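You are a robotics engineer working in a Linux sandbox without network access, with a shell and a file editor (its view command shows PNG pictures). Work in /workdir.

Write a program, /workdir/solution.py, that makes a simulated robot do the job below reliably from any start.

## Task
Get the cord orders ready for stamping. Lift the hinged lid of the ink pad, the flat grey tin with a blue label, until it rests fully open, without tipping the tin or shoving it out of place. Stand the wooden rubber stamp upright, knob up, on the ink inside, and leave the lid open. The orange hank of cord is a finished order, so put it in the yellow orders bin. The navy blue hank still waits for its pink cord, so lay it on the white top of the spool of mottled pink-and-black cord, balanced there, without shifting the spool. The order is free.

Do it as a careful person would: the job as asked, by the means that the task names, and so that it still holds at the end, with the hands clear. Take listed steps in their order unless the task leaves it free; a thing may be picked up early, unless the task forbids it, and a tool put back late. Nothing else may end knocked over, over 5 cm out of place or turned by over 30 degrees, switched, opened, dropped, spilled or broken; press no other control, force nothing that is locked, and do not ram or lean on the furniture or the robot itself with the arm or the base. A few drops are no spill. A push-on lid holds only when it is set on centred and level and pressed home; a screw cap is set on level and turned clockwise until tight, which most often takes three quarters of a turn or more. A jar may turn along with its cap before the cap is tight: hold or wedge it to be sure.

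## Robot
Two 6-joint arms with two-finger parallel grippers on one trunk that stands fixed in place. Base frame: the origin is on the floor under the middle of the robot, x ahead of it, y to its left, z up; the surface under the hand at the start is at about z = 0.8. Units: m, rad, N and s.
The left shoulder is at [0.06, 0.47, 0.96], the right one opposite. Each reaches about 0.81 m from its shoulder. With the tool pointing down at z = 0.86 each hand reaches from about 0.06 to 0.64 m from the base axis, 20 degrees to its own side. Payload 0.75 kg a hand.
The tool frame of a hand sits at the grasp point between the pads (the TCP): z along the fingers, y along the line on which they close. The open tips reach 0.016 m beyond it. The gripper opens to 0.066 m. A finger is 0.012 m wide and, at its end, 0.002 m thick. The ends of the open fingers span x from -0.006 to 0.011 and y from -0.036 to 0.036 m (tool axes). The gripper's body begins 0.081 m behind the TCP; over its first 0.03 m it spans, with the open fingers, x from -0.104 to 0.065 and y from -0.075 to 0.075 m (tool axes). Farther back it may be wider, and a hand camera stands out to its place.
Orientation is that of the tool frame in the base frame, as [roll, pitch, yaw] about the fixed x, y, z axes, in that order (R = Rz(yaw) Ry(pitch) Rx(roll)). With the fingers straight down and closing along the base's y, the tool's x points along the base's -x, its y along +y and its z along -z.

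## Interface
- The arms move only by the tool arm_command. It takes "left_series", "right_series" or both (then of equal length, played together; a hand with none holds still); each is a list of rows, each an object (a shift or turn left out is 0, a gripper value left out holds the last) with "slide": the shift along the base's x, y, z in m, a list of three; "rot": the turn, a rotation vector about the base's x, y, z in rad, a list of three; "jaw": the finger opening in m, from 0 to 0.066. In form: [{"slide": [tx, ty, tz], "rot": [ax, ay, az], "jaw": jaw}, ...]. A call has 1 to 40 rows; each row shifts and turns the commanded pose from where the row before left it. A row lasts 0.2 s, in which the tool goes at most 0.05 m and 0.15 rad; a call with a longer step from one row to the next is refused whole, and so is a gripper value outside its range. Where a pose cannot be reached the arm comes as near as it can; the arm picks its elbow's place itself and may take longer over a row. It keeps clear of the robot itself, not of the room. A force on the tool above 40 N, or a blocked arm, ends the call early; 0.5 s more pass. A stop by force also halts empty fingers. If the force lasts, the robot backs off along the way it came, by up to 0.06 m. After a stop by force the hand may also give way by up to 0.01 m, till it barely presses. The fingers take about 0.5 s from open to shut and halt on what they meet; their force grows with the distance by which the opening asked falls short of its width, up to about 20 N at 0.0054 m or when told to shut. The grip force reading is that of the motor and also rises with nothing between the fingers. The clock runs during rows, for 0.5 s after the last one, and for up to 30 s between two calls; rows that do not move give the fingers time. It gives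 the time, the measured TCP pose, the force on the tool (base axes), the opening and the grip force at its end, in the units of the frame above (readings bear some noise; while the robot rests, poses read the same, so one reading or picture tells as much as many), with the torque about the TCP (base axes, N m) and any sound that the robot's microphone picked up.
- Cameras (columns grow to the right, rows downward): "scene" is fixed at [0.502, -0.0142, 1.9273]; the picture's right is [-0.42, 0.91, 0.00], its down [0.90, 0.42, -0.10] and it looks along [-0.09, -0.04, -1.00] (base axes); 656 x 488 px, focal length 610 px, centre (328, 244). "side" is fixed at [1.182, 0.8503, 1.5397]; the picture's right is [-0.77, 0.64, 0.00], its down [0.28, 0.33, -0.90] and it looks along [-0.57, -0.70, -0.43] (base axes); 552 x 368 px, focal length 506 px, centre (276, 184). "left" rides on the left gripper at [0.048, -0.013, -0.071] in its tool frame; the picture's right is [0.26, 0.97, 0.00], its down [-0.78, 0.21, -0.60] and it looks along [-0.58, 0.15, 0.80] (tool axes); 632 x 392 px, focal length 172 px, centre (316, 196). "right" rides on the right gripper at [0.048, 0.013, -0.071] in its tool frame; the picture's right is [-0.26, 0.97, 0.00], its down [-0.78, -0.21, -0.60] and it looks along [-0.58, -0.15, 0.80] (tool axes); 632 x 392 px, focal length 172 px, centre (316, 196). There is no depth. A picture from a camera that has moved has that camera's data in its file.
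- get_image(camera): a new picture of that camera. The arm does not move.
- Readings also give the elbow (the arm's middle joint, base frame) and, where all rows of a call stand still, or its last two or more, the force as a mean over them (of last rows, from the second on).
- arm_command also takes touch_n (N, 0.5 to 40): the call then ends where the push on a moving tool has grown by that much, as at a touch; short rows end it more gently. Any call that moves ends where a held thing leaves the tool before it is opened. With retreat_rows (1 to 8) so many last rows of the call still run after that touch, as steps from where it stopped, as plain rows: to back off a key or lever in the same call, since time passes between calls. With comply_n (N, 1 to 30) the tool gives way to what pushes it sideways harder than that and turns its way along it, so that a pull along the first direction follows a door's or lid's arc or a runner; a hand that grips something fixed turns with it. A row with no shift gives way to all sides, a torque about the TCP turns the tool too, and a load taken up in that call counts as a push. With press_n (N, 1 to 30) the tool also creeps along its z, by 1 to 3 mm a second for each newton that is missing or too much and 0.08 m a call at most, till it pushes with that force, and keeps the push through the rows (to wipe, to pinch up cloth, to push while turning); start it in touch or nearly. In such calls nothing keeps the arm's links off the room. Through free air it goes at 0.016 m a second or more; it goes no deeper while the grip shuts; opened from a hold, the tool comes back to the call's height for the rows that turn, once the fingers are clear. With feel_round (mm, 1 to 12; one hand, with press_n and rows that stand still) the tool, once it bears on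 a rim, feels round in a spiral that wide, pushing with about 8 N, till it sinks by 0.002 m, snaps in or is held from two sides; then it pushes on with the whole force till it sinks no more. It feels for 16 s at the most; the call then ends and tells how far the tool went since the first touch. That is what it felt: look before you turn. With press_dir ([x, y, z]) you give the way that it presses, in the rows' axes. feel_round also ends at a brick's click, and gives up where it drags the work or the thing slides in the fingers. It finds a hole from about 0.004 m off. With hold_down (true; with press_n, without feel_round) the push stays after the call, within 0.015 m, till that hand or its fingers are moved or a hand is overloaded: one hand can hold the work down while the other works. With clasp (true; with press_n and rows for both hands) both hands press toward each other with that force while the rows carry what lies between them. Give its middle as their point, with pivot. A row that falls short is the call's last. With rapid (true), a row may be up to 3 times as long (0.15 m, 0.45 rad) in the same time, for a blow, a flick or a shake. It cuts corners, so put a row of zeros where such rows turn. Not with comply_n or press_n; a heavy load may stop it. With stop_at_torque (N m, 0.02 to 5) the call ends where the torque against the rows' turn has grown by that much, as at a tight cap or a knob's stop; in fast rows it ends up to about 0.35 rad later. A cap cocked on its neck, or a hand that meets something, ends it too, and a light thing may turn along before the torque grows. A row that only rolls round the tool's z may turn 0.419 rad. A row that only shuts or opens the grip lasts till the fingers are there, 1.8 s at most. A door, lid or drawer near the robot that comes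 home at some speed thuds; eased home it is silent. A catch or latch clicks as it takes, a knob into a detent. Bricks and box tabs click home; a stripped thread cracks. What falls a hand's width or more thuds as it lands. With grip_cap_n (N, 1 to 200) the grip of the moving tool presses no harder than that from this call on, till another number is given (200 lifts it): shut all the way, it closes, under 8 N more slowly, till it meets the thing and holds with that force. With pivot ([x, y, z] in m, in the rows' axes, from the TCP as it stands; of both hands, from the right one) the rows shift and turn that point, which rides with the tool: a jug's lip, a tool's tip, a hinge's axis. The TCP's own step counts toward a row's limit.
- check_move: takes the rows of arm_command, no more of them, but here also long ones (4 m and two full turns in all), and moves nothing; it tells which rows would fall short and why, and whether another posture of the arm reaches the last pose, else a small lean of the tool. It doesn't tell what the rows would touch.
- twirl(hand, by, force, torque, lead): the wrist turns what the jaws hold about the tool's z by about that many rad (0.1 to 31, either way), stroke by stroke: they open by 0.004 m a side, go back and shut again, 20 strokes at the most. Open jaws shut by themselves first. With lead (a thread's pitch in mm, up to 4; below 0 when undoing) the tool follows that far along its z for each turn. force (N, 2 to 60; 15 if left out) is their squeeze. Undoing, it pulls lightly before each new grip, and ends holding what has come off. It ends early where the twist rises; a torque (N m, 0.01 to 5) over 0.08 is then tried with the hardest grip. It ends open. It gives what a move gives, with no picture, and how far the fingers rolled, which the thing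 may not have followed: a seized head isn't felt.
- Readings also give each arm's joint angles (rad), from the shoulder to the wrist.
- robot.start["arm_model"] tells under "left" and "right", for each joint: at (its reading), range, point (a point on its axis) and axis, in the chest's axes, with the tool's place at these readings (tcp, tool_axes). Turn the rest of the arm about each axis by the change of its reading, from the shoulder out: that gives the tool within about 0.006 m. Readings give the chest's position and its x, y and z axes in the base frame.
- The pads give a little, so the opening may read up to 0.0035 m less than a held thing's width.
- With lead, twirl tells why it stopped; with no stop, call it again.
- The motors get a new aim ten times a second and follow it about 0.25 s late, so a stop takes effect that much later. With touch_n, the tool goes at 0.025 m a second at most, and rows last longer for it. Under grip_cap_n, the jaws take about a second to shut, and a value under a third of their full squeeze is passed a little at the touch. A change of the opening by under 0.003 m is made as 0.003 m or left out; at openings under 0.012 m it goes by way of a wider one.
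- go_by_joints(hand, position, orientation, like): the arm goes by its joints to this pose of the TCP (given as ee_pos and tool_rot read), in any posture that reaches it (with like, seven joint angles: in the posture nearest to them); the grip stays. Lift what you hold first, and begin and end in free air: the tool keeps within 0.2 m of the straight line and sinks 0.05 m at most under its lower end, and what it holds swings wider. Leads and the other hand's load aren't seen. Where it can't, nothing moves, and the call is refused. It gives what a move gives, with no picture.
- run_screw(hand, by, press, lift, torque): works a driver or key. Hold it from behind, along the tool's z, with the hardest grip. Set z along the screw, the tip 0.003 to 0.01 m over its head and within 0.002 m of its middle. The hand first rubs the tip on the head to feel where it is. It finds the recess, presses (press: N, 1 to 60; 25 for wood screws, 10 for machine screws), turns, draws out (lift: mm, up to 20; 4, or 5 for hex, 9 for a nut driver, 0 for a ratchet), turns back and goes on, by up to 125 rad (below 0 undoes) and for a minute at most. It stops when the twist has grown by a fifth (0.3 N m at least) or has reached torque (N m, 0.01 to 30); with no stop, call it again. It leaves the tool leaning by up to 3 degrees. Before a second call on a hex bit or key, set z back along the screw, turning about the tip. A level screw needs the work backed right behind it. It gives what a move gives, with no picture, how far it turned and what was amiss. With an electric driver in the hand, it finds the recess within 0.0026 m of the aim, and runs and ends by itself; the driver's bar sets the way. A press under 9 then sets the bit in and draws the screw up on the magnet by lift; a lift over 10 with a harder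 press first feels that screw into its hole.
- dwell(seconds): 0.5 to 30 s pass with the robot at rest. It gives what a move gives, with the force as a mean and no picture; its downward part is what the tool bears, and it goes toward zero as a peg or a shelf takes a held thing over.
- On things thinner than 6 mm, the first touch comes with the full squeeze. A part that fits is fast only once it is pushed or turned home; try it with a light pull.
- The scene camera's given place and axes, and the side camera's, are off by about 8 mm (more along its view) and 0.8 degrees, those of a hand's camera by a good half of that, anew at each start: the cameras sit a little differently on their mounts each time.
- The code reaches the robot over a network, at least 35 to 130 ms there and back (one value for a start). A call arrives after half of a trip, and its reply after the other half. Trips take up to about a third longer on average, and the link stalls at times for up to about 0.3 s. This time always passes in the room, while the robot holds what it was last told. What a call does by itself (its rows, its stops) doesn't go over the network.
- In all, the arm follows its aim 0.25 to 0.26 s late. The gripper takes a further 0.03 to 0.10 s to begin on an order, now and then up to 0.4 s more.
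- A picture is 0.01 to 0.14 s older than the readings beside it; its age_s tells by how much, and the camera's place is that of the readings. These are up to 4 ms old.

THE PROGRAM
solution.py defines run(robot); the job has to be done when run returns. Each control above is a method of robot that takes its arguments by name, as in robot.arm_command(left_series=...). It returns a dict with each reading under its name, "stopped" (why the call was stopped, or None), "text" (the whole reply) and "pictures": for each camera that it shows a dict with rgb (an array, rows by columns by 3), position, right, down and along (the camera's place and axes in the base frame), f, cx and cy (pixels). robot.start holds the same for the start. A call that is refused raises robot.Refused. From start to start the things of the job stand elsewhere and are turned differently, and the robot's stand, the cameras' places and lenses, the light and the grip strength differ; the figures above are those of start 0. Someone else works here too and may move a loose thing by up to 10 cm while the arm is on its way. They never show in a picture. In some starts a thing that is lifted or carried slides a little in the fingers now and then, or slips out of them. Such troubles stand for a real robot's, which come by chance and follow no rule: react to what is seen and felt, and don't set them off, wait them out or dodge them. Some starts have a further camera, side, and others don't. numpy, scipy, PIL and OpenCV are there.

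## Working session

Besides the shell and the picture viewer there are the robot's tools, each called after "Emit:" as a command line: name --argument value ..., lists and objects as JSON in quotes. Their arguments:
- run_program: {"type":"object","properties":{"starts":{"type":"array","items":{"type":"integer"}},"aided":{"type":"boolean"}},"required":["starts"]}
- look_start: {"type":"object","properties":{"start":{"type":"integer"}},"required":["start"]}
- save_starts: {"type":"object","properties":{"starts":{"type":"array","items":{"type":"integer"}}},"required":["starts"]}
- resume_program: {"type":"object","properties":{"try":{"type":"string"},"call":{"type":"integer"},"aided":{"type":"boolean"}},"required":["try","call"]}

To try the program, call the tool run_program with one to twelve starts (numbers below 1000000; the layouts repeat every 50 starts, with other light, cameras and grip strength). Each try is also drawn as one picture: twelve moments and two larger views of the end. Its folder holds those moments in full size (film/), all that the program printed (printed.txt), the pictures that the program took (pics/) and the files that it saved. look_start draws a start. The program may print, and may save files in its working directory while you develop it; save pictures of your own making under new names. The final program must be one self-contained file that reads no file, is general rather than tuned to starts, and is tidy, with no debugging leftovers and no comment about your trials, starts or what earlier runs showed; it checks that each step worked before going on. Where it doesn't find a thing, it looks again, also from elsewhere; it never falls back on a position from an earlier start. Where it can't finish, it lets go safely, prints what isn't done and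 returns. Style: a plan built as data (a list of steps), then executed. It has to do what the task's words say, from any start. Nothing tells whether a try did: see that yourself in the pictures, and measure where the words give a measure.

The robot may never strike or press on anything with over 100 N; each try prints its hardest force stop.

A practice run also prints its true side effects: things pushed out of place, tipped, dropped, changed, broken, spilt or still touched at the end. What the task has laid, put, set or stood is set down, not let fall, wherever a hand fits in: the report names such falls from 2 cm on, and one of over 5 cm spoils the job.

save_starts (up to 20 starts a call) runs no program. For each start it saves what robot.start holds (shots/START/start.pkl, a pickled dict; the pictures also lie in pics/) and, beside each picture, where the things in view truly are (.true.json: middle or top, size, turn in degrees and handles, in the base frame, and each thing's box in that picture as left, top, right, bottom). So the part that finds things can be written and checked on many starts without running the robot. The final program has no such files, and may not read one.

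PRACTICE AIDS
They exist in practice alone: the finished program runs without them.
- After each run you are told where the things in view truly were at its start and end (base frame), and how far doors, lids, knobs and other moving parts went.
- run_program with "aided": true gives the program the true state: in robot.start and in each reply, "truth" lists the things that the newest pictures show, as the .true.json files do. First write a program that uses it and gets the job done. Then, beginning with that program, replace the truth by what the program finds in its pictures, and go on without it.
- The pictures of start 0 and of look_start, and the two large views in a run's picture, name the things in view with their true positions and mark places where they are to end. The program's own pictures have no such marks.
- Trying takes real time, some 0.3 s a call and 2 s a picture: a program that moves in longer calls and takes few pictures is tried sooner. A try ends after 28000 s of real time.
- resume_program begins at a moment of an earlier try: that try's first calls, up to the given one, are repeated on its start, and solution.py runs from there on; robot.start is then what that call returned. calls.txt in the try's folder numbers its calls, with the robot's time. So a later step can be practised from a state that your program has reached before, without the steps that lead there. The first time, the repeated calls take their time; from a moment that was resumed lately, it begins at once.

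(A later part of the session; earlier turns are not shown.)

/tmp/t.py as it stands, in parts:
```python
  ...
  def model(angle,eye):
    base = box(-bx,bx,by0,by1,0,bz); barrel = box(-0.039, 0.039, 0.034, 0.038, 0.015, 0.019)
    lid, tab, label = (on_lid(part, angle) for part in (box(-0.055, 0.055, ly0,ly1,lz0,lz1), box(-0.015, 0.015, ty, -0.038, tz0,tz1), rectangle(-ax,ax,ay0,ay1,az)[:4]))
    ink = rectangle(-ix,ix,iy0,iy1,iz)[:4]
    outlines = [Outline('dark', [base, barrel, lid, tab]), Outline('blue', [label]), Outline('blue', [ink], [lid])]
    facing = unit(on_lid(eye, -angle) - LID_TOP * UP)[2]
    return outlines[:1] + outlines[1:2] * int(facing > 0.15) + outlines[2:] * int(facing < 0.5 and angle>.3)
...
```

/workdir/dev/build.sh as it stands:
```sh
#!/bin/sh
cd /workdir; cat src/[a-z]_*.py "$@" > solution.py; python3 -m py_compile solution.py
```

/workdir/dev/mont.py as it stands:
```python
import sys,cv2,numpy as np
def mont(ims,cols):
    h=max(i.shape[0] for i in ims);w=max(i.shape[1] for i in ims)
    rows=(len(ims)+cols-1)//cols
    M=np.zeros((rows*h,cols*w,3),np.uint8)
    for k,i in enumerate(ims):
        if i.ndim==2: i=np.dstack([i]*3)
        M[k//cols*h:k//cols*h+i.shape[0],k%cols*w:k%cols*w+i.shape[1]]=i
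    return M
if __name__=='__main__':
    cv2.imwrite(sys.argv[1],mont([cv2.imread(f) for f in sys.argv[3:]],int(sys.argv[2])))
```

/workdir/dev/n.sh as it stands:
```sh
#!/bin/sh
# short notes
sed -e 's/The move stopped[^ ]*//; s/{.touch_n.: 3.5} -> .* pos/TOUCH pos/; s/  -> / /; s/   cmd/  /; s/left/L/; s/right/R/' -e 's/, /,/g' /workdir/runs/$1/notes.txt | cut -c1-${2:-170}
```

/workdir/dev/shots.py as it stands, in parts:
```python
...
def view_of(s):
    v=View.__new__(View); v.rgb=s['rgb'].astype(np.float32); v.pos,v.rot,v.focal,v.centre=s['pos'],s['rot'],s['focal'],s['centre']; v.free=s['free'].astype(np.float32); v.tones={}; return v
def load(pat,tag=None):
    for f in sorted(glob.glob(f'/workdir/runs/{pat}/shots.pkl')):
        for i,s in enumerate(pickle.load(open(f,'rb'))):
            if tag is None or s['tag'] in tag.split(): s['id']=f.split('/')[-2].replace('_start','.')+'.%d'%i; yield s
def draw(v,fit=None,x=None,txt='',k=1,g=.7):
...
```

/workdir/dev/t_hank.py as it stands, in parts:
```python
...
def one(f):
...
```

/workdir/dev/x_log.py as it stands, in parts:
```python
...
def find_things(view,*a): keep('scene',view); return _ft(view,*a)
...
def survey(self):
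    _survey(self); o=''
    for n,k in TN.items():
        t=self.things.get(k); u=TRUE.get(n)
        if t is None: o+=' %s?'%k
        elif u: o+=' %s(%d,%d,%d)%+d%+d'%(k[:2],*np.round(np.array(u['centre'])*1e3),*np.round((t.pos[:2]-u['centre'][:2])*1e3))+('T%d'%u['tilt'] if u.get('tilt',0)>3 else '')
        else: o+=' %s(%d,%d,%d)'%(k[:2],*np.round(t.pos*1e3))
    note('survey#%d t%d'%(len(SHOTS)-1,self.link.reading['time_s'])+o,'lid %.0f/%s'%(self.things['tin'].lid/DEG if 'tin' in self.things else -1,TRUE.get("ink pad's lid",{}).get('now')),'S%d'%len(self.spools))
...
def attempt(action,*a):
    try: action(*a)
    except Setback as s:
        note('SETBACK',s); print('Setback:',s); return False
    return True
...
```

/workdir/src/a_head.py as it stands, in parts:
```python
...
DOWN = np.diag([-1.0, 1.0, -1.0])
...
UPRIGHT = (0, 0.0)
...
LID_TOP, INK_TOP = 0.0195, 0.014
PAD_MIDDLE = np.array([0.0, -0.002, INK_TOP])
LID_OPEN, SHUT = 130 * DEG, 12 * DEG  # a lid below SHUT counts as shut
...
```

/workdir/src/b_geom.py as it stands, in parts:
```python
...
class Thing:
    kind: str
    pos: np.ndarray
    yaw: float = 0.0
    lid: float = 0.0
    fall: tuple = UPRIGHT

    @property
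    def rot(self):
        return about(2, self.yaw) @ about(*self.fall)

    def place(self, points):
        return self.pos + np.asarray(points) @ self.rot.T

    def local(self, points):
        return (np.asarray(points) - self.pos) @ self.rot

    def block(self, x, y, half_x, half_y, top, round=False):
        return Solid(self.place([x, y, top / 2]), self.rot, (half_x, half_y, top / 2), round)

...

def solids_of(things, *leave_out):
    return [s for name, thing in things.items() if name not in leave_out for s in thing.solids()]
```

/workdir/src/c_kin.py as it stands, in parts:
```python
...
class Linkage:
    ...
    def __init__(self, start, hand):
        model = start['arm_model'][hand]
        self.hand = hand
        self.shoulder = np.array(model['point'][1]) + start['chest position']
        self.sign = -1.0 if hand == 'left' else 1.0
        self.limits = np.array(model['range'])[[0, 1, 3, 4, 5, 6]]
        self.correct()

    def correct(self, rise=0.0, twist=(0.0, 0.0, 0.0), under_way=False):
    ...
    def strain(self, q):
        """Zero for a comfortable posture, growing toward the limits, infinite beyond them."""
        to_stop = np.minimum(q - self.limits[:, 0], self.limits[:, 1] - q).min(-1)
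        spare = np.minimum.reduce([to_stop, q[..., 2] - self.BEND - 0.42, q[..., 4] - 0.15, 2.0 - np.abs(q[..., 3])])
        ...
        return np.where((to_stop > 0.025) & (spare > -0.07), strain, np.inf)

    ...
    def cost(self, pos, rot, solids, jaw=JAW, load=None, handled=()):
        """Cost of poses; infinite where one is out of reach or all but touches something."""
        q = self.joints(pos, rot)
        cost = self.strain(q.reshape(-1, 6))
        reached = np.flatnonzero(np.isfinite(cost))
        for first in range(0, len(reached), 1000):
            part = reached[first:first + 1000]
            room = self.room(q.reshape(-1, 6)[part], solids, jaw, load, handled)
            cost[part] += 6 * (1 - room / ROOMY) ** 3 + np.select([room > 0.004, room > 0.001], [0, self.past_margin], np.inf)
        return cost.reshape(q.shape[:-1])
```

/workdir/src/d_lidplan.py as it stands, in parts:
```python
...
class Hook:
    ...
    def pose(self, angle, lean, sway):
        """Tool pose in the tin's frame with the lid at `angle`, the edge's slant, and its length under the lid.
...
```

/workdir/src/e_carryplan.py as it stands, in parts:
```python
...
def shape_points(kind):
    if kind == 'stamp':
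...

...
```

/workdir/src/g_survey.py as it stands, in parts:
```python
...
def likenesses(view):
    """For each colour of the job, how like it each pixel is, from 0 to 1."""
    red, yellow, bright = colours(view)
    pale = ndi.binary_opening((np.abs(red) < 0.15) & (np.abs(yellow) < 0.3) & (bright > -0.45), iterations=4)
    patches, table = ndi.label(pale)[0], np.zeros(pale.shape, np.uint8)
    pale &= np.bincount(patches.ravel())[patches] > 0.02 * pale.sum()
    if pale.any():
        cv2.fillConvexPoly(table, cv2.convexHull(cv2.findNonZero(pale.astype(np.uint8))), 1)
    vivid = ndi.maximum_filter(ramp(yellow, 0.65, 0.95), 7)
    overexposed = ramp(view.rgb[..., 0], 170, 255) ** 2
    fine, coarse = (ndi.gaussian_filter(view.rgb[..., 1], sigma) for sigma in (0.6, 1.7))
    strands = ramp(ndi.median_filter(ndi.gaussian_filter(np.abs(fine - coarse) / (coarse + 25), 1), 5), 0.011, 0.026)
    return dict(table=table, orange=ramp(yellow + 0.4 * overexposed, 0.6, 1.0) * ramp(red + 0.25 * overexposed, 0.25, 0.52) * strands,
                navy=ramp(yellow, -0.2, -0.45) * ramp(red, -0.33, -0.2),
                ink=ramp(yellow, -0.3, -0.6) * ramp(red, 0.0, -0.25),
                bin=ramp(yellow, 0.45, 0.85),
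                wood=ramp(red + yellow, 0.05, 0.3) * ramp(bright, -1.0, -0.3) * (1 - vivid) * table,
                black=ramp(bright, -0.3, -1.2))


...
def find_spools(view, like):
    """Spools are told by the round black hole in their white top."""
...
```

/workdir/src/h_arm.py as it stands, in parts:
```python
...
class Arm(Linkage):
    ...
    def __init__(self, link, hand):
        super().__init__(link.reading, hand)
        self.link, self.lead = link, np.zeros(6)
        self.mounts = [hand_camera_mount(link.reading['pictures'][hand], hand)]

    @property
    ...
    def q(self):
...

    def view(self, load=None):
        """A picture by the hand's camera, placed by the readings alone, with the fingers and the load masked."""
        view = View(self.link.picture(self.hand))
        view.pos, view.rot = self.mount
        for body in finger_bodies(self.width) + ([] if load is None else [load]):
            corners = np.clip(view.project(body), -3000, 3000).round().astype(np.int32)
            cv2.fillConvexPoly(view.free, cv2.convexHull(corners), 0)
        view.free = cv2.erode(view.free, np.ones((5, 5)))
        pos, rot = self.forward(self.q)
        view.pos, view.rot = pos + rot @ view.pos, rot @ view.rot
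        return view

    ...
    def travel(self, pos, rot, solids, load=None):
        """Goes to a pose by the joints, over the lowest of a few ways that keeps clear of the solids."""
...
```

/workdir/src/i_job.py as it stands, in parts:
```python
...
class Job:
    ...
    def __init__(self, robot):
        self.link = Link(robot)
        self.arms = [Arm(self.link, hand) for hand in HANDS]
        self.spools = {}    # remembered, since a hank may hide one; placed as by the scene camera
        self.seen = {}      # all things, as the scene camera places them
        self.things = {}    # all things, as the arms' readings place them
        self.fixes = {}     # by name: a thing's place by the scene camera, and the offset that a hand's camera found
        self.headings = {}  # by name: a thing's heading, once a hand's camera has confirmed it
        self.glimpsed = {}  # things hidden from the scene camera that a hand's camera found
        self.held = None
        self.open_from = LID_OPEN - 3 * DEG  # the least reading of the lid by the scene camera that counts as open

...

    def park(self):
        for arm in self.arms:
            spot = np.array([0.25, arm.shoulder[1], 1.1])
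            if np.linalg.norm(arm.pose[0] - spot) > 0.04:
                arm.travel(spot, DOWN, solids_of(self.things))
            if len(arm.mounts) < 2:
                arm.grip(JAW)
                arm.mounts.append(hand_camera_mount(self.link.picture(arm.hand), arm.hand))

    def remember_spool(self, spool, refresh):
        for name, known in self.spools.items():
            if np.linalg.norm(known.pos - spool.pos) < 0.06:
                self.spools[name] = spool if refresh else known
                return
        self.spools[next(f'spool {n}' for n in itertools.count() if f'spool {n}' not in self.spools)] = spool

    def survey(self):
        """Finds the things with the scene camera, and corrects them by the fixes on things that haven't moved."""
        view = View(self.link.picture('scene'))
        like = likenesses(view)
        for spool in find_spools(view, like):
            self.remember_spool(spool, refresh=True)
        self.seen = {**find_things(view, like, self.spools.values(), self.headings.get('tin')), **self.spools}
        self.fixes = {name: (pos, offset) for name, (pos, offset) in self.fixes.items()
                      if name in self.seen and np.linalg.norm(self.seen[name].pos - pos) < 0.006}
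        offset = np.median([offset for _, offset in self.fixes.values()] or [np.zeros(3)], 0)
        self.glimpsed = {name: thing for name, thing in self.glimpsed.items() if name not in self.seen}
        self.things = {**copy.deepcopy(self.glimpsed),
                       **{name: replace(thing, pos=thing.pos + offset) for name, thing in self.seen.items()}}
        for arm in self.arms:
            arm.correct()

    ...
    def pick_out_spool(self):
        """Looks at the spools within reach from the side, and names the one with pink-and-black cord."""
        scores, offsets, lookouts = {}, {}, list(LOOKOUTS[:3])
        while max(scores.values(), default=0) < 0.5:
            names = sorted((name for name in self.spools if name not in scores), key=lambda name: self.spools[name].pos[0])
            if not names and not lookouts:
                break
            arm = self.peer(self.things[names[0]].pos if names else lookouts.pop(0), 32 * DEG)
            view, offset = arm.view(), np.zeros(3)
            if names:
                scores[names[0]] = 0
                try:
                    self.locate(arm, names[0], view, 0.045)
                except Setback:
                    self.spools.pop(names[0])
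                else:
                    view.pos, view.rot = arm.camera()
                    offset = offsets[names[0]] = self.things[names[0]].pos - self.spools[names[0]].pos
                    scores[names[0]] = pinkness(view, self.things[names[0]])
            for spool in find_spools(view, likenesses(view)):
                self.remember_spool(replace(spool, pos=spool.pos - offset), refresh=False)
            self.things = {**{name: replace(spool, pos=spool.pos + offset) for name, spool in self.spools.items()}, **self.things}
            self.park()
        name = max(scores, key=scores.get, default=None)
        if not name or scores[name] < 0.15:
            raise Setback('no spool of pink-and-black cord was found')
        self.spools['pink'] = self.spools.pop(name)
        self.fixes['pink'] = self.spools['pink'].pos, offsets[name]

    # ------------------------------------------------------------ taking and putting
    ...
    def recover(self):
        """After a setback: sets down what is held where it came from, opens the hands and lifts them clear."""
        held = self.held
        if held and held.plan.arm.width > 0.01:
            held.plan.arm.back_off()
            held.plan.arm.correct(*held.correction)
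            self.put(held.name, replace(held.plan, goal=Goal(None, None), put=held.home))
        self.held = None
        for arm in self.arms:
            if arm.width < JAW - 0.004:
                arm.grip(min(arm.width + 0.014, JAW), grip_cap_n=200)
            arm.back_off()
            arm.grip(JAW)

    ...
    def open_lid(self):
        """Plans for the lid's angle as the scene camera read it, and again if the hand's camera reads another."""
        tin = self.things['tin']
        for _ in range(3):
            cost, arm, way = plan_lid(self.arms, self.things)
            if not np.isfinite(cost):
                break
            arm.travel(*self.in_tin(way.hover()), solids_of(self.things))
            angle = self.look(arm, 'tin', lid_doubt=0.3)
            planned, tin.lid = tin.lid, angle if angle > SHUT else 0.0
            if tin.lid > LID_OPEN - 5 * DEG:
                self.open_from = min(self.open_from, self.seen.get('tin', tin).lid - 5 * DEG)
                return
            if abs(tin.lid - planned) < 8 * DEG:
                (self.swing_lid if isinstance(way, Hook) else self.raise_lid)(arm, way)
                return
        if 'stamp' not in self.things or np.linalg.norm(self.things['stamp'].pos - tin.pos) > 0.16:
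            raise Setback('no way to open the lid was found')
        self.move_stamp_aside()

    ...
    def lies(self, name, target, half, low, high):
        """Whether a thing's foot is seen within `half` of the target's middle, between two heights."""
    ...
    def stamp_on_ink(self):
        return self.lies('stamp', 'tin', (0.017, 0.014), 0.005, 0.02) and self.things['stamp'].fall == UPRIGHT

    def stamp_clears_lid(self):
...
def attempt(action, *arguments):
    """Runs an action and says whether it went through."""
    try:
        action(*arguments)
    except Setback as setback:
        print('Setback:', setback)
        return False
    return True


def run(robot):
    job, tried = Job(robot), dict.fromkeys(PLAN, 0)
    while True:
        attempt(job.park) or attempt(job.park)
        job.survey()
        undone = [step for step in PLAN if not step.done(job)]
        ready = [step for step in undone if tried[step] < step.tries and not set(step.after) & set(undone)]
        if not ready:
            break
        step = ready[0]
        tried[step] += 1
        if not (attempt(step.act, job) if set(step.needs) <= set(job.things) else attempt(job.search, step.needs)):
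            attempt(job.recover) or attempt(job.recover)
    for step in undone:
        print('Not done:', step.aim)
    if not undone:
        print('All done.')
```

Emit:
run_program --starts '[12,73,31,3]' --aided true

```text
start 12: the program ran to its end; ended at 184 s after 98 calls; force stops 0; side effects: none; picture: runs/019_start12/film.png
truly, at the start (base frame, m): ink pad's lid middle [0.333, -0.009, 0.818], turned to -0.0 degrees (shut 0.0, open 130.0); rubber stamp middle [0.412, 0.156, 0.839], turned 167.0 degrees; ink pad middle [0.338, -0.009, 0.808], turned -84.0 degrees; orange hank of cord middle [0.388, -0.183, 0.815], turned -1.0 degrees; order bin middle [0.626, -0.187, 0.862], turned -105.0 degrees; navy blue hank of cord middle [0.3, 0.178, 0.815], turned 43.0 degrees; pink camouflage cord spool middle [0.555, 0.057, 0.859], turned 83.0 degrees; pink camouflage cord end middle [0.507, 0.086, 0.804]; white cord spool middle [0.597, 0.216, 0.856], turned -90.0 degrees
truly, at the end (base frame, m): ink pad's lid middle [0.396, -0.001, 0.849], turned to 130.0 degrees (shut 0.0, open 130.0); rubber stamp middle [0.321, -0.013, 0.853], turned 97.0 degrees; ink pad middle [0.334, -0.008, 0.808], turned -83.0 degrees; orange hank of cord middle [0.388, -0.183, 0.815], turned -1.0 degrees; order bin middle [0.626, -0.187, 0.862], turned -105.0 degrees; navy blue hank of cord middle [0.3, 0.178, 0.815], turned 43.0 degrees; pink camouflage cord spool middle [0.555, 0.057, 0.859], turned 83.0 degrees; scale's ZERO key middle [0.563, -0.463, 0.838], slid to -0.0 (shut 0.0, open 0.004); scale's gram and metre key middle [0.563, -0.491, 0.838], slid to -0.0 (shut 0.0, open 0.004); scale's ON key middle [0.563, -0.435, 0.838],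 slid to -0.0 (shut 0.0, open 0.004)
truly, parts that move: ink pad's lid turns from 0 (shut) to 130 (open) degrees: -0 at the start, -0 to 130 on the way, 130 at the end; scale's ZERO key slides from 0 (shut) to 4 (open) mm: -0 at the start, -0 to -0 on the way, -0 at the end; scale's gram and metre key slides from 0 (shut) to 4 (open) mm: -0 at the start, -0 to -0 on the way, -0 at the end; scale's ON key slides from 0 (shut) to 4 (open) mm: -0 at the start, -0 to -0 on the way, -0 at the end
Setback: the tin may have been moved
Setback: the stamp has slipped from the fingers
All done.

start 73: the program ran to its end; ended at 229 s after 121 calls; force stops 0; side effects: none; picture: runs/019_start73/film.png
truly, at the start (base frame, m): ink pad's lid middle [0.399, 0.026, 0.818], turned to -0.0 degrees (shut 0.0, open 130.0); rubber stamp middle [0.309, 0.137, 0.839], turned -5.0 degrees; ink pad middle [0.394, 0.024, 0.808], turned 103.0 degrees; orange hank of cord middle [0.303, -0.141, 0.815], turned -43.0 degrees; order bin middle [0.604, -0.148, 0.862], turned -70.0 degrees; navy blue hank of cord middle [0.364, 0.314, 0.815], turned -96.0 degrees; pink camouflage cord spool middle [0.55, 0.141, 0.859], turned -99.0 degrees; white cord spool middle [0.597, 0.266, 0.856], turned -90.0 degrees
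truly, at the end (base frame, m): ink pad's lid middle [0.327, 0.008, 0.849], turned to 130.0 degrees (shut 0.0, open 130.0); rubber stamp middle [0.394, 0.024, 0.853], turned -76.0 degrees; ink pad middle [0.388, 0.022, 0.808], turned 103.0 degrees; orange hank of cord middle [0.303, -0.141, 0.815], turned -43.0 degrees; order bin middle [0.604, -0.148, 0.862], turned -70.0 degrees; navy blue hank of cord middle [0.364, 0.314, 0.815], turned -96.0 degrees; pink camouflage cord spool middle [0.55, 0.141, 0.859], turned -99.0 degrees; scale's gram and metre key middle [0.563, -0.441, 0.838], slid to -0.0 (shut 0.0, open 0.004); scale's ZERO key middle [0.563, -0.413, 0.838], slid to -0.0 (shut 0.0, open 0.004); scale's ON key middle [0.563, -0.385, 0.838], slid to -0.0 (shut 0.0, open 0.004)
truly, parts that move: ink pad's lid turns from 0 (shut) to 130 (open) degrees: -0 at the start, -0 to 130 on the way, 130 at the end; scale's gram and metre key slides from 0 (shut) to 4 (open) mm: -0 at the start, -0 to -0 on the way, -0 at the end; scale's ZERO key slides from 0 (shut) to 4 (open) mm: -0 at the start, -0 to -0 on the way, -0 at the end; scale's ON key slides from 0 (shut) to 4 (open) mm: -0 at the start, -0 to -0 on the way, -0 at the end
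Setback: the stamp has slipped from the fingers
Setback: the stamp may have been moved
All done.

start 31: the program ran to its end; ended at 165 s after 89 calls; force stops 0; side effects: none; picture: runs/019_start31/film.png
truly, at the start (base frame, m): ink pad's lid middle [0.27, 0.021, 0.818], turned to -0.0 degrees (shut 0.0, open 130.0); rubber stamp middle [0.371, 0.177, 0.839], turned -58.0 degrees; ink pad middle [0.269, 0.026, 0.808], turned 10.0 degrees; orange hank of cord middle [0.373, -0.105, 0.815], turned 45.0 degrees; order bin middle [0.62, -0.234, 0.862], turned 97.0 degrees; navy blue hank of cord middle [0.311, 0.302, 0.815], turned 94.0 degrees; pink camouflage cord spool middle [0.596, 0.091, 0.859], turned 176.0 degrees; white cord spool middle [0.597, 0.216, 0.856], turned -90.0 degrees; pink camouflage cord end middle [0.57, 0.041, 0.804]
truly, at the end (base frame, m): ink pad's lid middle [0.258, 0.091, 0.849], turned to 130.0 degrees (shut 0.0, open 130.0); rubber stamp middle [0.266, 0.028, 0.853], turned 179.0 degrees; ink pad middle [0.269, 0.029, 0.808], turned 10.0 degrees; orange hank of cord middle [0.373, -0.105, 0.815], turned 45.0 degrees; order bin middle [0.62, -0.234, 0.862], turned 97.0 degrees; navy blue hank of cord middle [0.311, 0.302, 0.815], turned 94.0 degrees; pink camouflage cord spool middle [0.596, 0.091, 0.859], turned 176.0 degrees; scale's ZERO key middle [0.563, -0.463, 0.838], slid to -0.0 (shut 0.0, open 0.004); scale's gram and metre key middle [0.563, -0.491, 0.838], slid to -0.0 (shut 0.0, open 0.004); scale's ON key middle [0.563, -0.435, 0.838], slid to -0.0 (shut 0.0, open 0.004)
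truly, parts that move: ink pad's lid turns from 0 (shut) to 130 (open) degrees: -0 at the start, -0 to 130 on the way, 130 at the end; scale's ZERO key slides from 0 (shut) to 4 (open) mm: -0 at the start, -0 to -0 on the way, -0 at the end; scale's gram and metre key slides from 0 (shut) to 4 (open) mm: -0 at the start, -0 to -0 on the way, -0 at the end; scale's ON key slides from 0 (shut) to 4 (open) mm: -0 at the start, -0 to -0 on the way, -0 at the end
Setback: the stamp has slipped from the fingers
All done.

start 3: the program ran to its end; ended at 158 s after 87 calls; force stops 0; side effects: none; picture: runs/019_start3/film.png
truly, at the start (base frame, m): ink pad's lid middle [0.277, 0.054, 0.818], turned to -0.0 degrees (shut 0.0, open 130.0); rubber stamp middle [0.46, 0.209, 0.839], turned 56.0 degrees; ink pad middle [0.275, 0.049, 0.808], turned 162.0 degrees; orange hank of cord middle [0.354, -0.197, 0.815], turned -91.0 degrees; order bin middle [0.545, -0.228, 0.862], turned -86.0 degrees; navy blue hank of cord middle [0.306, 0.251, 0.815], turned 77.0 degrees; pink camouflage cord spool middle [0.569, -0.027, 0.859], turned 78.0 degrees; pink camouflage cord end middle [0.523, 0.006, 0.804]; white cord spool middle [0.597, 0.216, 0.856], turned -90.0 degrees
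truly, at the end (base frame, m): ink pad's lid middle [0.255, -0.016, 0.849], turned to 130.0 degrees (shut 0.0, open 130.0); rubber stamp middle [0.275, 0.052, 0.853], turned -18.0 degrees; ink pad middle [0.274, 0.044, 0.808], turned 162.0 degrees; orange hank of cord middle [0.354, -0.197, 0.815], turned -91.0 degrees; order bin middle [0.545, -0.228, 0.862], turned -86.0 degrees; navy blue hank of cord middle [0.306, 0.251, 0.815], turned 77.0 degrees; pink camouflage cord spool middle [0.569, -0.027, 0.859], turned 78.0 degrees; scale's ZERO key middle [0.563, -0.463, 0.838], slid to -0.0 (shut 0.0, open 0.004); scale's gram and metre key middle [0.563, -0.491, 0.838], slid to -0.0 (shut 0.0, open 0.004); scale's ON key middle [0.563, -0.435, 0.838], slid to -0.0 (shut 0.0, open 0.004)
truly, parts that move: ink pad's lid turns from 0 (shut) to 130 (open) degrees: -0 at the start, -0 to 130 on the way, 130 at the end; scale's ZERO key slides from 0 (shut) to 4 (open) mm: -0 at the start, -0 to -0 on the way, -0 at the end; scale's gram and metre key slides from 0 (shut) to 4 (open) mm: -0 at the start, -0 to -0 on the way, -0 at the end; scale's ON key slides from 0 (shut) to 4 (open) mm: -0 at the start, -0 to -0 on the way, -0 at the end
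Setback: the stamp has slipped from the fingers
All done.
```

```bash
cd /workdir; for s in 12 73 31 3; do echo $s; sh dev/n.sh 019_start$s 150 | sed -n '/DROP/,$p' | sed 's/or(.*lid/lid/' | grep -v "held#\| [LR] 0.0"; done; cat > dev/v1.py <<'E'
exec(open('/workdir/dev/shots.py').read())
ims=[]
for st in (12,73,31,3):
    H=[s for s in load('019_start%d'%st,'held')]
    ims+=[draw(view_of(s),txt=s['id'])[40:330,170:470] for s in (H[1],H[-1])]
cv2.imwrite('/tmp/a.png',mont(ims,4))
E
python3 dev/v1.py
```

```text
12
DROPPED stamp
SETBACK the stamp has slipped from the fingers
survey#13 t134 ti(334,-8,808)+3-6 st(411,186,816)-2-44T89 lid 122/130.0 S2
   stamp (0,90,168,array([0.409,0.142,0.816])) true 89 168.0 [0.411,0.186,0.816]
== the stamp stands on the ink
  look#14 l stamp [ 2  5 -9] [-7  0 -2  0] q0.78 n260 w0.0661
  look#15 l stamp [ 0 -4 -4] [-8  0 -2  0] q0.76 n344 w0.0661
   L 0  pos [0.4187,0.2023,0.8246] w 0.027 F [-7.0,2.8,6.0] 
  look#18 l tin [ -3 -16   2] [  0  -3  -3 129] q0.61 n512 w0.0270
survey#20 t184 ti(334,-8,808)+3-6 st(321,-13,853)+3-7 lid 122/130.0 S2
   stamp (0,0,92,array([ 0.324,-0.02 , 0.814])) true 0 97.0 [0.321,-0.013,0.853]
73
DROPPED stamp
SETBACK the stamp has slipped from the fingers
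survey#14 t163 ti(386,24,808)+2-5 st(315,148,816)-23-36T89 lid 135/130.0 S2
   stamp (0,90,149,array([0.292,0.112,0.816])) true 89 -31.0 [0.315,0.148,0.816]
== the stamp stands on the ink
  look#15 l stamp [24 16  3] [-4  2  2  0] q0.72 n260 w0.0660
SETBACK the stamp may have been moved
survey#16 t182 ti(386,24,808)+2-5 st(270,117,816)-25-38T89 lid 135/130.0 S2
   stamp (0,90,149,array([0.245,0.079,0.816])) true 89 -30.0 [0.27,0.117,0.816]
== the stamp stands on the ink
  look#17 l stamp [ 4 -1  4] [-4  3  3  0] q0.62 n316 w0.0660
  look#18 l stamp [ 0 -1  7] [-2  2  3  0] q0.69 n364 w0.0660
   L 0  pos [0.2764,0.1362,0.8146] w 0.0295 F [-8.4,5.8,4.0] 
  look#21 l tin [-7  8 -6] [  0  -1   1 135] q0.71 n336 w0.0295
   L -1 TOUCH pos [0.3899,0.0124,0.8835] w 0.0295 F [-0.6,3.1,-1.3] 
survey#23 t228 ti(388,22,808)+1-5 st(394,24,853)-1-5 lid 134/130.0 S2
   stamp (0,0,98,array([0.393,0.019,0.814])) true 0 -76.0 [0.394,0.024,0.853]
31
DROPPED stamp
SETBACK the stamp has slipped from the fingers
survey#11 t112 ti(269,29,808)+3-5 st(366,195,816)-36-16T89 lid 129/130.0 S2
   stamp (0,90,108,array([0.33 ,0.179,0.816])) true 89 -72.0 [0.366,0.195,0.816]
== the stamp stands on the ink
  look#12 l stamp [ 5 -3 -7] [0 1 1 0] q0.74 n292 w0.0659
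  look#13 l stamp [-1 -1 -5] [1 2 1 0] q0.70 n356 w0.0659
   L 0  pos [0.388,0.2022,0.8278] w 0.0299 F [-1.6,1.1,3.5] 
  look#16 l tin [-3 -1 -4] [  0   0   1 130] q0.55 n224 w0.0299
   L -1 TOUCH pos [0.2709,0.0325,0.8799] w 0.0299 F [2.6,-3.1,-1.2] 
survey#18 t164 ti(269,29,808)+4-5 st(266,28,853)+4-3 lid 130/130.0 S2
   stamp (0,0,0,array([0.27 ,0.025,0.814])) true 0 179.0 [0.266,0.028,0.853]
3
DROPPED stamp
SETBACK the stamp has slipped from the fingers
survey#11 t116 ti(274,44,808)+2+0 st(455,173,839)+1-5 lid 129/130.0 S2
   stamp (0,0,47,array([0.456,0.168,0.8  ])) true 0 48.0 [0.455,0.173,0.839]
== the stamp stands on the ink
  look#12 l stamp [ 4 -9 -2] [ 1 -4 -5  0] q0.86 n264 w0.0660
  look#13 l stamp [ 0  0 -2] [ 1 -4 -5  0] q0.79 n300 w0.0660
   L 0  pos [0.4547,0.18,0.8602] w 0.0273 F [9.6,-7.7,11.4] 
  look#16 l tin [-3  0 -4] [  0  -5  -5 129] q0.88 n816 w0.0273
   L -1 TOUCH pos [0.2779,0.0556,0.8936] w 0.0273 F [-5.2,8.8,-3.0] 
   L -1 TOUCH pos [0.2776,0.059,0.8805] w 0.0273 F [-0.1,1.8,-2.5] 
survey#18 t158 ti(274,44,808)+2+0 st(275,52,853)+1-1 lid 129/130.0 S2
   stamp (0,0,158,array([0.276,0.051,0.814])) true 0 -18.0 [0.275,0.052,0.853]
```

View /tmp/a.png

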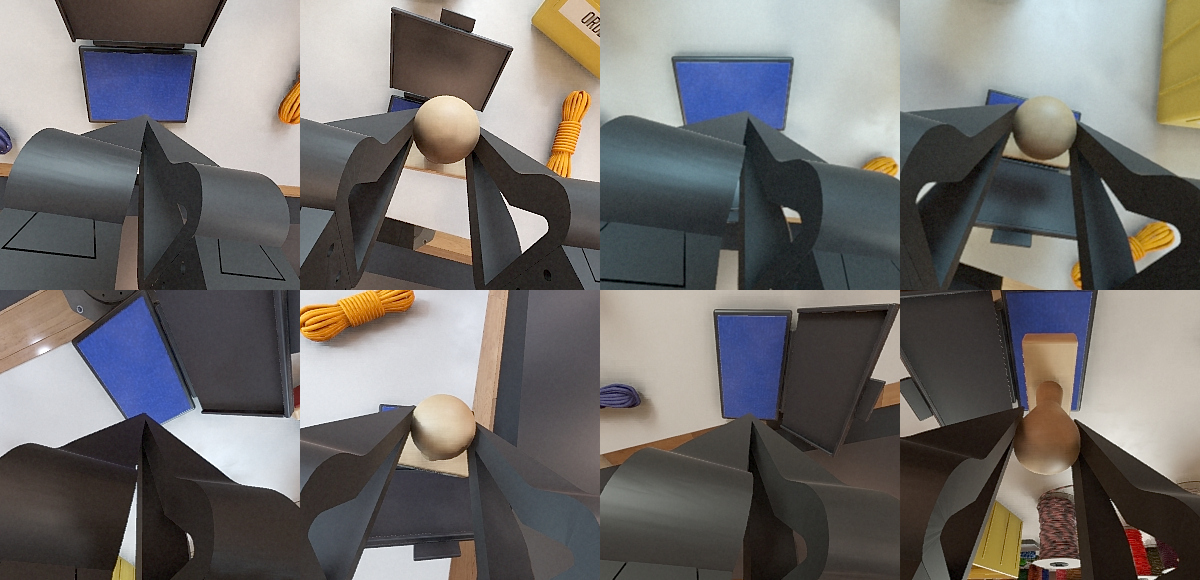

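```bash
cd /workdir; export OMP_NUM_THREADS=1 OPENBLAS_NUM_THREADS=1; python3 - <<'E'
import sys; sys.path.insert(0,'dev'); from ed import sub
sub('g',"1), 5), 0.011, 0.026)","1), 7), 0.014, 0.03)")
sub('g',"red + 0.25 * overexposed","red + 0.35 * overexposed")
sub('c',"""        self.limits = np.array(model['range'])[[0, 1, 3, 4, 5, 6]]
""","""        self.limits = np.array(model['range'])[[0, 1, 3, 4, 5, 6]]
        self.setbacks = []  # postures in which something went wrong; plans avoid those where that happened twice
""")
sub('c',"""        cost = self.strain(q.reshape(-1, 6))
        reached""","""        jinx = sum(np.exp(-8 * ((q.reshape(-1, 6) - bad) ** 2).sum(1)) for bad in self.setbacks)
        cost = self.strain(q.reshape(-1, 6)) + 12 * np.maximum(jinx - 1, 0)
        reached""")
sub('i',"""        held = self.held
        if held and""","""        for arm in self.arms:
            if not self.is_parked(arm):
                arm.setbacks.append(arm.q)
        held = self.held
        if held and""")
sub('i',"""    def park(self):
        for arm in self.arms:
            spot = np.array([0.25, arm.shoulder[1], 1.1])
            if np.linalg.norm(arm.pose[0] - spot) > 0.04:
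                arm.travel(spot, DOWN, solids_of(self.things))
""","""    def park(self):
        for arm in self.arms:
            if not arm.parked:
                arm.travel(arm.berth, DOWN, solids_of(self.things))
""")
sub('i',"if not self.is_parked(arm):","if not arm.parked:")
sub('h',"""        self.link, self.lead = link, np.zeros(6)
""","""        self.link, self.lead = link, np.zeros(6)
        self.berth = np.array([0.25, self.shoulder[1], 1.1])
""")
sub('h',"""    def view(self, load=None):""","""    @property
    def parked(self):
        return np.linalg.norm(self.pose[0] - self.berth) < 0.04

    def view(self, load=None):""")
sub('i',"""    def remember_spool(self, spool, refresh):
        for name, known in self.spools.items():
            if np.linalg.norm(known.pos - spool.pos) < 0.06:
                self.spools[name] = spool if refresh else known
                return
        self.spools[next(f'spool {n}' for n in itertools.count() if f'spool {n}' not in self.spools)] = spool
""","""    def name_spool(self, spool):
        \"\"\"The name of the known spool at this place, or a new name.\"\"\"
        known = (name for name, other in self.spools.items() if near(spool, other, 0.06))
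        return next(itertools.chain(known, self.new_names))
""")
sub('i',"""        for spool in find_spools(view, like):
            self.remember_spool(spool, refresh=True)
        self.seen = {**find_things(view, like, self.spools.values(), self.headings.get('tin')), **self.spools}
""","""        spools = {self.name_spool(spool): spool for spool in find_spools(view, like)}
        self.spools.update(spools)
        found = find_things(view, like, self.spools.values(), self.headings.get('tin'))
        for name in self.in_scene - set(spools):
            if name in self.spools and not any(near(self.spools[name], thing, 0.07) for thing in found.values()):
                del self.spools[name]
        self.in_scene |= set(spools)
        self.seen = {**found, **self.spools}
""")
sub('i',"""                self.remember_spool(replace(spool, pos=spool.pos - offset), refresh=False)
""","""                spool.pos = spool.pos - offset
                self.spools.setdefault(self.name_spool(spool), spool)
""")
sub('i',"""        self.spools['pink'] = self.spools.pop(name)
""","""        self.spools['pink'] = self.spools.pop(name)
        self.in_scene.discard('pink')
""")
sub('i',"""        self.seen = {}      #""","""        self.in_scene = set()  # the spools that the scene camera has shown: those are forgotten once they are gone
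        self.new_names = (f'spool {n}' for n in itertools.count(1))
        self.seen = {}      #""")
sub('b',"""def solids_of(""","""def near(one, other, distance):
    return np.linalg.norm((one.pos - other.pos)[:2]) < distance


def solids_of(""")
sub('i',"np.linalg.norm(self.things['stamp'].pos - tin.pos) > 0.16","not near(self.things['stamp'], tin, 0.16)")
sub('i',"""        return self.lies('stamp', 'tin', (0.017, 0.014), 0.005, 0.02) and self.things['stamp'].fall == UPRIGHT
""","""        if not self.lies('stamp', 'tin', INK_HALF, 0.005, 0.02) or self.things['stamp'].fall != UPRIGHT:
            return False
        block = self.things['tin'].local(self.things['stamp'].place(shape_points('stamp')))
        return (np.abs(block - PAD_MIDDLE)[:, :2] < INK_HALF).all()
""")
sub('a',"PAD_MIDDLE = np.array([0.0, -0.002, INK_TOP])","PAD_MIDDLE, INK_HALF = np.array([0.0, -0.001, INK_TOP]), np.array([0.05, 0.032])")
sub('i',"""    except Setback as setback:
        print('Setback:', setback)""","""    except (Setback, ValueError, ArithmeticError, LookupError, cv2.error) as setback:
        print('Setback:', setback)""")
sub('i',"""        job.survey()
        undone""","""        attempt(job.survey) or attempt(job.survey)
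        undone""")
E
python3 dev/t_hank.py orange; sh dev/build.sh dev/x_log.py
```

```text
('orange', 1) 276 [(0.5, 's.30'), (0.5, 's.4'), (0.68, 's.22'), (0.73, 's.64'), (0.79, '012.12.18B'), (0.8, 's.84'), (0.82, '008.6.17B'), (0.82, '012.11.14B')]
('orange', 0) 276 [(0.6, 's.28', [0.63, -0.21]), (0.58, '008.0.13', [0.71, -0.22]), (0.57, 's.13', [0.67, -0.27]), (0.48, '017.30.13', [0.67, -0.37]), (0.47, '011.26.13', [0.7, -0.24]), (0.46, 's.82', [0.7, -0.31]), (0.45, '018.23.21', [0.72, -0.08]), (0.42, 's.4', [0.66, -0.27])]
```

```bash
cd /workdir; wc -l src/*.py; cat dev/build.sh; cat dev/x_log.py; ls runs | tail -8
```

```text
   41 src/a_head.py
  125 src/b_geom.py
  122 src/c_kin.py
  158 src/d_lidplan.py
  181 src/e_carryplan.py
  243 src/f_vision.py
  171 src/g_survey.py
  157 src/h_arm.py
  408 src/i_job.py
 1606 total
#!/bin/sh
cd /workdir; cat src/[a-z]_*.py "$@" > solution.py; python3 -m py_compile solution.py


import pickle,time,traceback
np.set_printoptions(precision=3,suppress=True,linewidth=170)
LOG=[]; SHOTS=[]; TRUE={}
def note(*a): LOG.append(' '.join(str(x) for x in a)); open('notes.txt','w').write('\n'.join(LOG)+'\n')
TN={'ink pad':'tin','rubber stamp':'stamp','orange hank of cord':'orange','navy blue hank of cord':'navy','order bin':'bin','pink camouflage cord spool':'pink'}
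def take_truth(o):
    T=o.get('truth') or []
    for t in (T['things'] if isinstance(T,dict) else T): TRUE[t['name']]=t
def picture(self,camera):
    o=self.robot.get_image(camera=camera); take_truth(o); return o['pictures'][camera]
Link.picture=picture
_cmd=Link.command
def command(self,hand,rows,**k):
    s=_cmd(self,hand,rows,**k); r=self.reading
    if s or rows[0].get('jaw',1)<.06 or r.get('sound'): note('   cmd',hand,round(rows[0].get('jaw',-1),3),k or '','->',(s or '')[:70],'pos',r[hand+'_ee_pos'],'w',r[hand+'_grip_width'],'F',r[hand+'_contact_force'],r.get('sound') or '')
    FORCES.append((r[hand+'_joint angles'][3],float(np.linalg.norm(r[hand+'_contact_force']))))
    return s
FORCES=[]
Link.command=command
def keep(tag,view,arm=None,**k):
    SHOTS.append(dict(tag=tag,rgb=view.rgb.astype(np.uint8),pos=view.pos,rot=view.rot,focal=view.focal,centre=view.centre,free=view.free>0,true=dict(TRUE),tool=arm and arm.forward(arm.q),hand=arm and arm.hand,mount=arm and arm.mount,width=arm and arm.width,**k))
_settle=Fit.settle
def settle(self,*a):
    global LAST
    LAST=_settle(self,*a); return LAST
Fit.settle=settle
_locate=Job.locate
def locate(self,arm,name,view,radius,doubt=None):
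    held=self.held and self.held.plan
    keep(name,view,arm,load=held and held.load,grasp=held and (held.grasp.pos,held.grasp.rot),held=self.held and self.held.name,thing=dict(vars(self.things[name])),rise=arm.rise,twist=arm.twist,radius=radius)
    try: return _locate(self,arm,name,view,radius,doubt)
    finally: x,q,n=LAST; note('  look#%d'%(len(SHOTS)-1),arm.hand[0],name,np.round(x[:3]*1e3).astype(int),np.round(x[3:]/DEG).astype(int),'q%.2f n%d w%.4f'%(q,n,arm.width))
Job.locate=locate
_hold=Job.check_hold
def check_hold(self,name,plan):
    v=plan.arm.view(); keep('held',v,plan.arm,held=name,grasp=(plan.grasp.pos,plan.grasp.rot),rise=plan.arm.rise,twist=plan.arm.twist)
    note('  held#%d w%.4f'%(len(SHOTS)-1,plan.arm.width)); _hold(self,name,plan)
Job.check_hold=check_hold
PLAYS=[]
_play=Arm.play
def play(self,path,**k):
    q0,lead0=self.q,self.lead; lead,mark=lead0,q0
    for q in path:
        moving=np.abs(q-mark)>0.0015; lead,mark=np.where(moving,np.sign(q-mark)*self.friction(q),lead),np.where(moving,q,mark)
    try: r=_play(self,path,**k)
    except Setback: r=True; raise
    finally: PLAYS.append(dict(hand=self.hand,q0=q0,lead0=lead0,path=np.array(path),lead=lead,q1=self.q,stopped=r,opts=k,width=self.width,F=self.link.reading[self.hand+'_contact_force'],line=len(LOG)))
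    return r
Arm.play=play
_pink=pinkness
def pinkness(v,s): p=_pink(v,s); note('  pinkness %.2f'%p); SHOTS[-1].update(cam=(v.pos,v.rot),spool=s.pos); return p
_ft=find_things
def find_things(view,*a): keep('scene',view); return _ft(view,*a)
_survey=Job.survey
def survey(self):
    _survey(self); o=''
    for n,k in TN.items():
        t=self.things.get(k); u=TRUE.get(n)
        if t is None: o+=' %s?'%k
        elif u: o+=' %s(%d,%d,%d)%+d%+d'%(k[:2],*np.round(np.array(u['centre'])*1e3),*np.round((t.pos[:2]-u['centre'][:2])*1e3))+('T%d'%u['tilt'] if u.get('tilt',0)>3 else '')
        else: o+=' %s(%d,%d,%d)'%(k[:2],*np.round(t.pos*1e3))
    note('survey#%d t%d'%(len(SHOTS)-1,self.link.reading['time_s'])+o,'lid %.0f/%s'%(self.things['tin'].lid/DEG if 'tin' in self.things else -1,TRUE.get("ink pad's lid",{}).get('now')),'S%d'%len(self.spools))
Job.survey=survey
def attempt(action,*a):
    try: action(*a)
    except Setback as s:
        note('SETBACK',s); print('Setback:',s); return False
    return True
for _s in PLAN:
    def _act(job,f=_s.act,aim=_s.aim): note('==',aim); f(job)
    _s.act=_act
_run=run
def run(robot):
    try: _run(robot)
    except BaseException: note('CRASH',traceback.format_exc()); raise
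    finally: pickle.dump(SHOTS,open('shots.pkl','wb')); pickle.dump(PLAYS,open('plays.pkl','wb'))
def stage(self,arm,way,angle):
    if angle>LID_OPEN:
        keep('swing',arm.view(),arm,thing=dict(vars(self.things['tin'])),rise=arm.rise,twist=arm.twist,angle=angle); note('   end of swing lid',TRUE.get("ink pad's lid",{}).get('now'),'tilt',TRUE.get('ink pad',{}).get('tilt'))
Job.stage=stage
018_start12
018_start17
018_start23
018_start9
019_start12
019_start3
019_start31
019_start73
```

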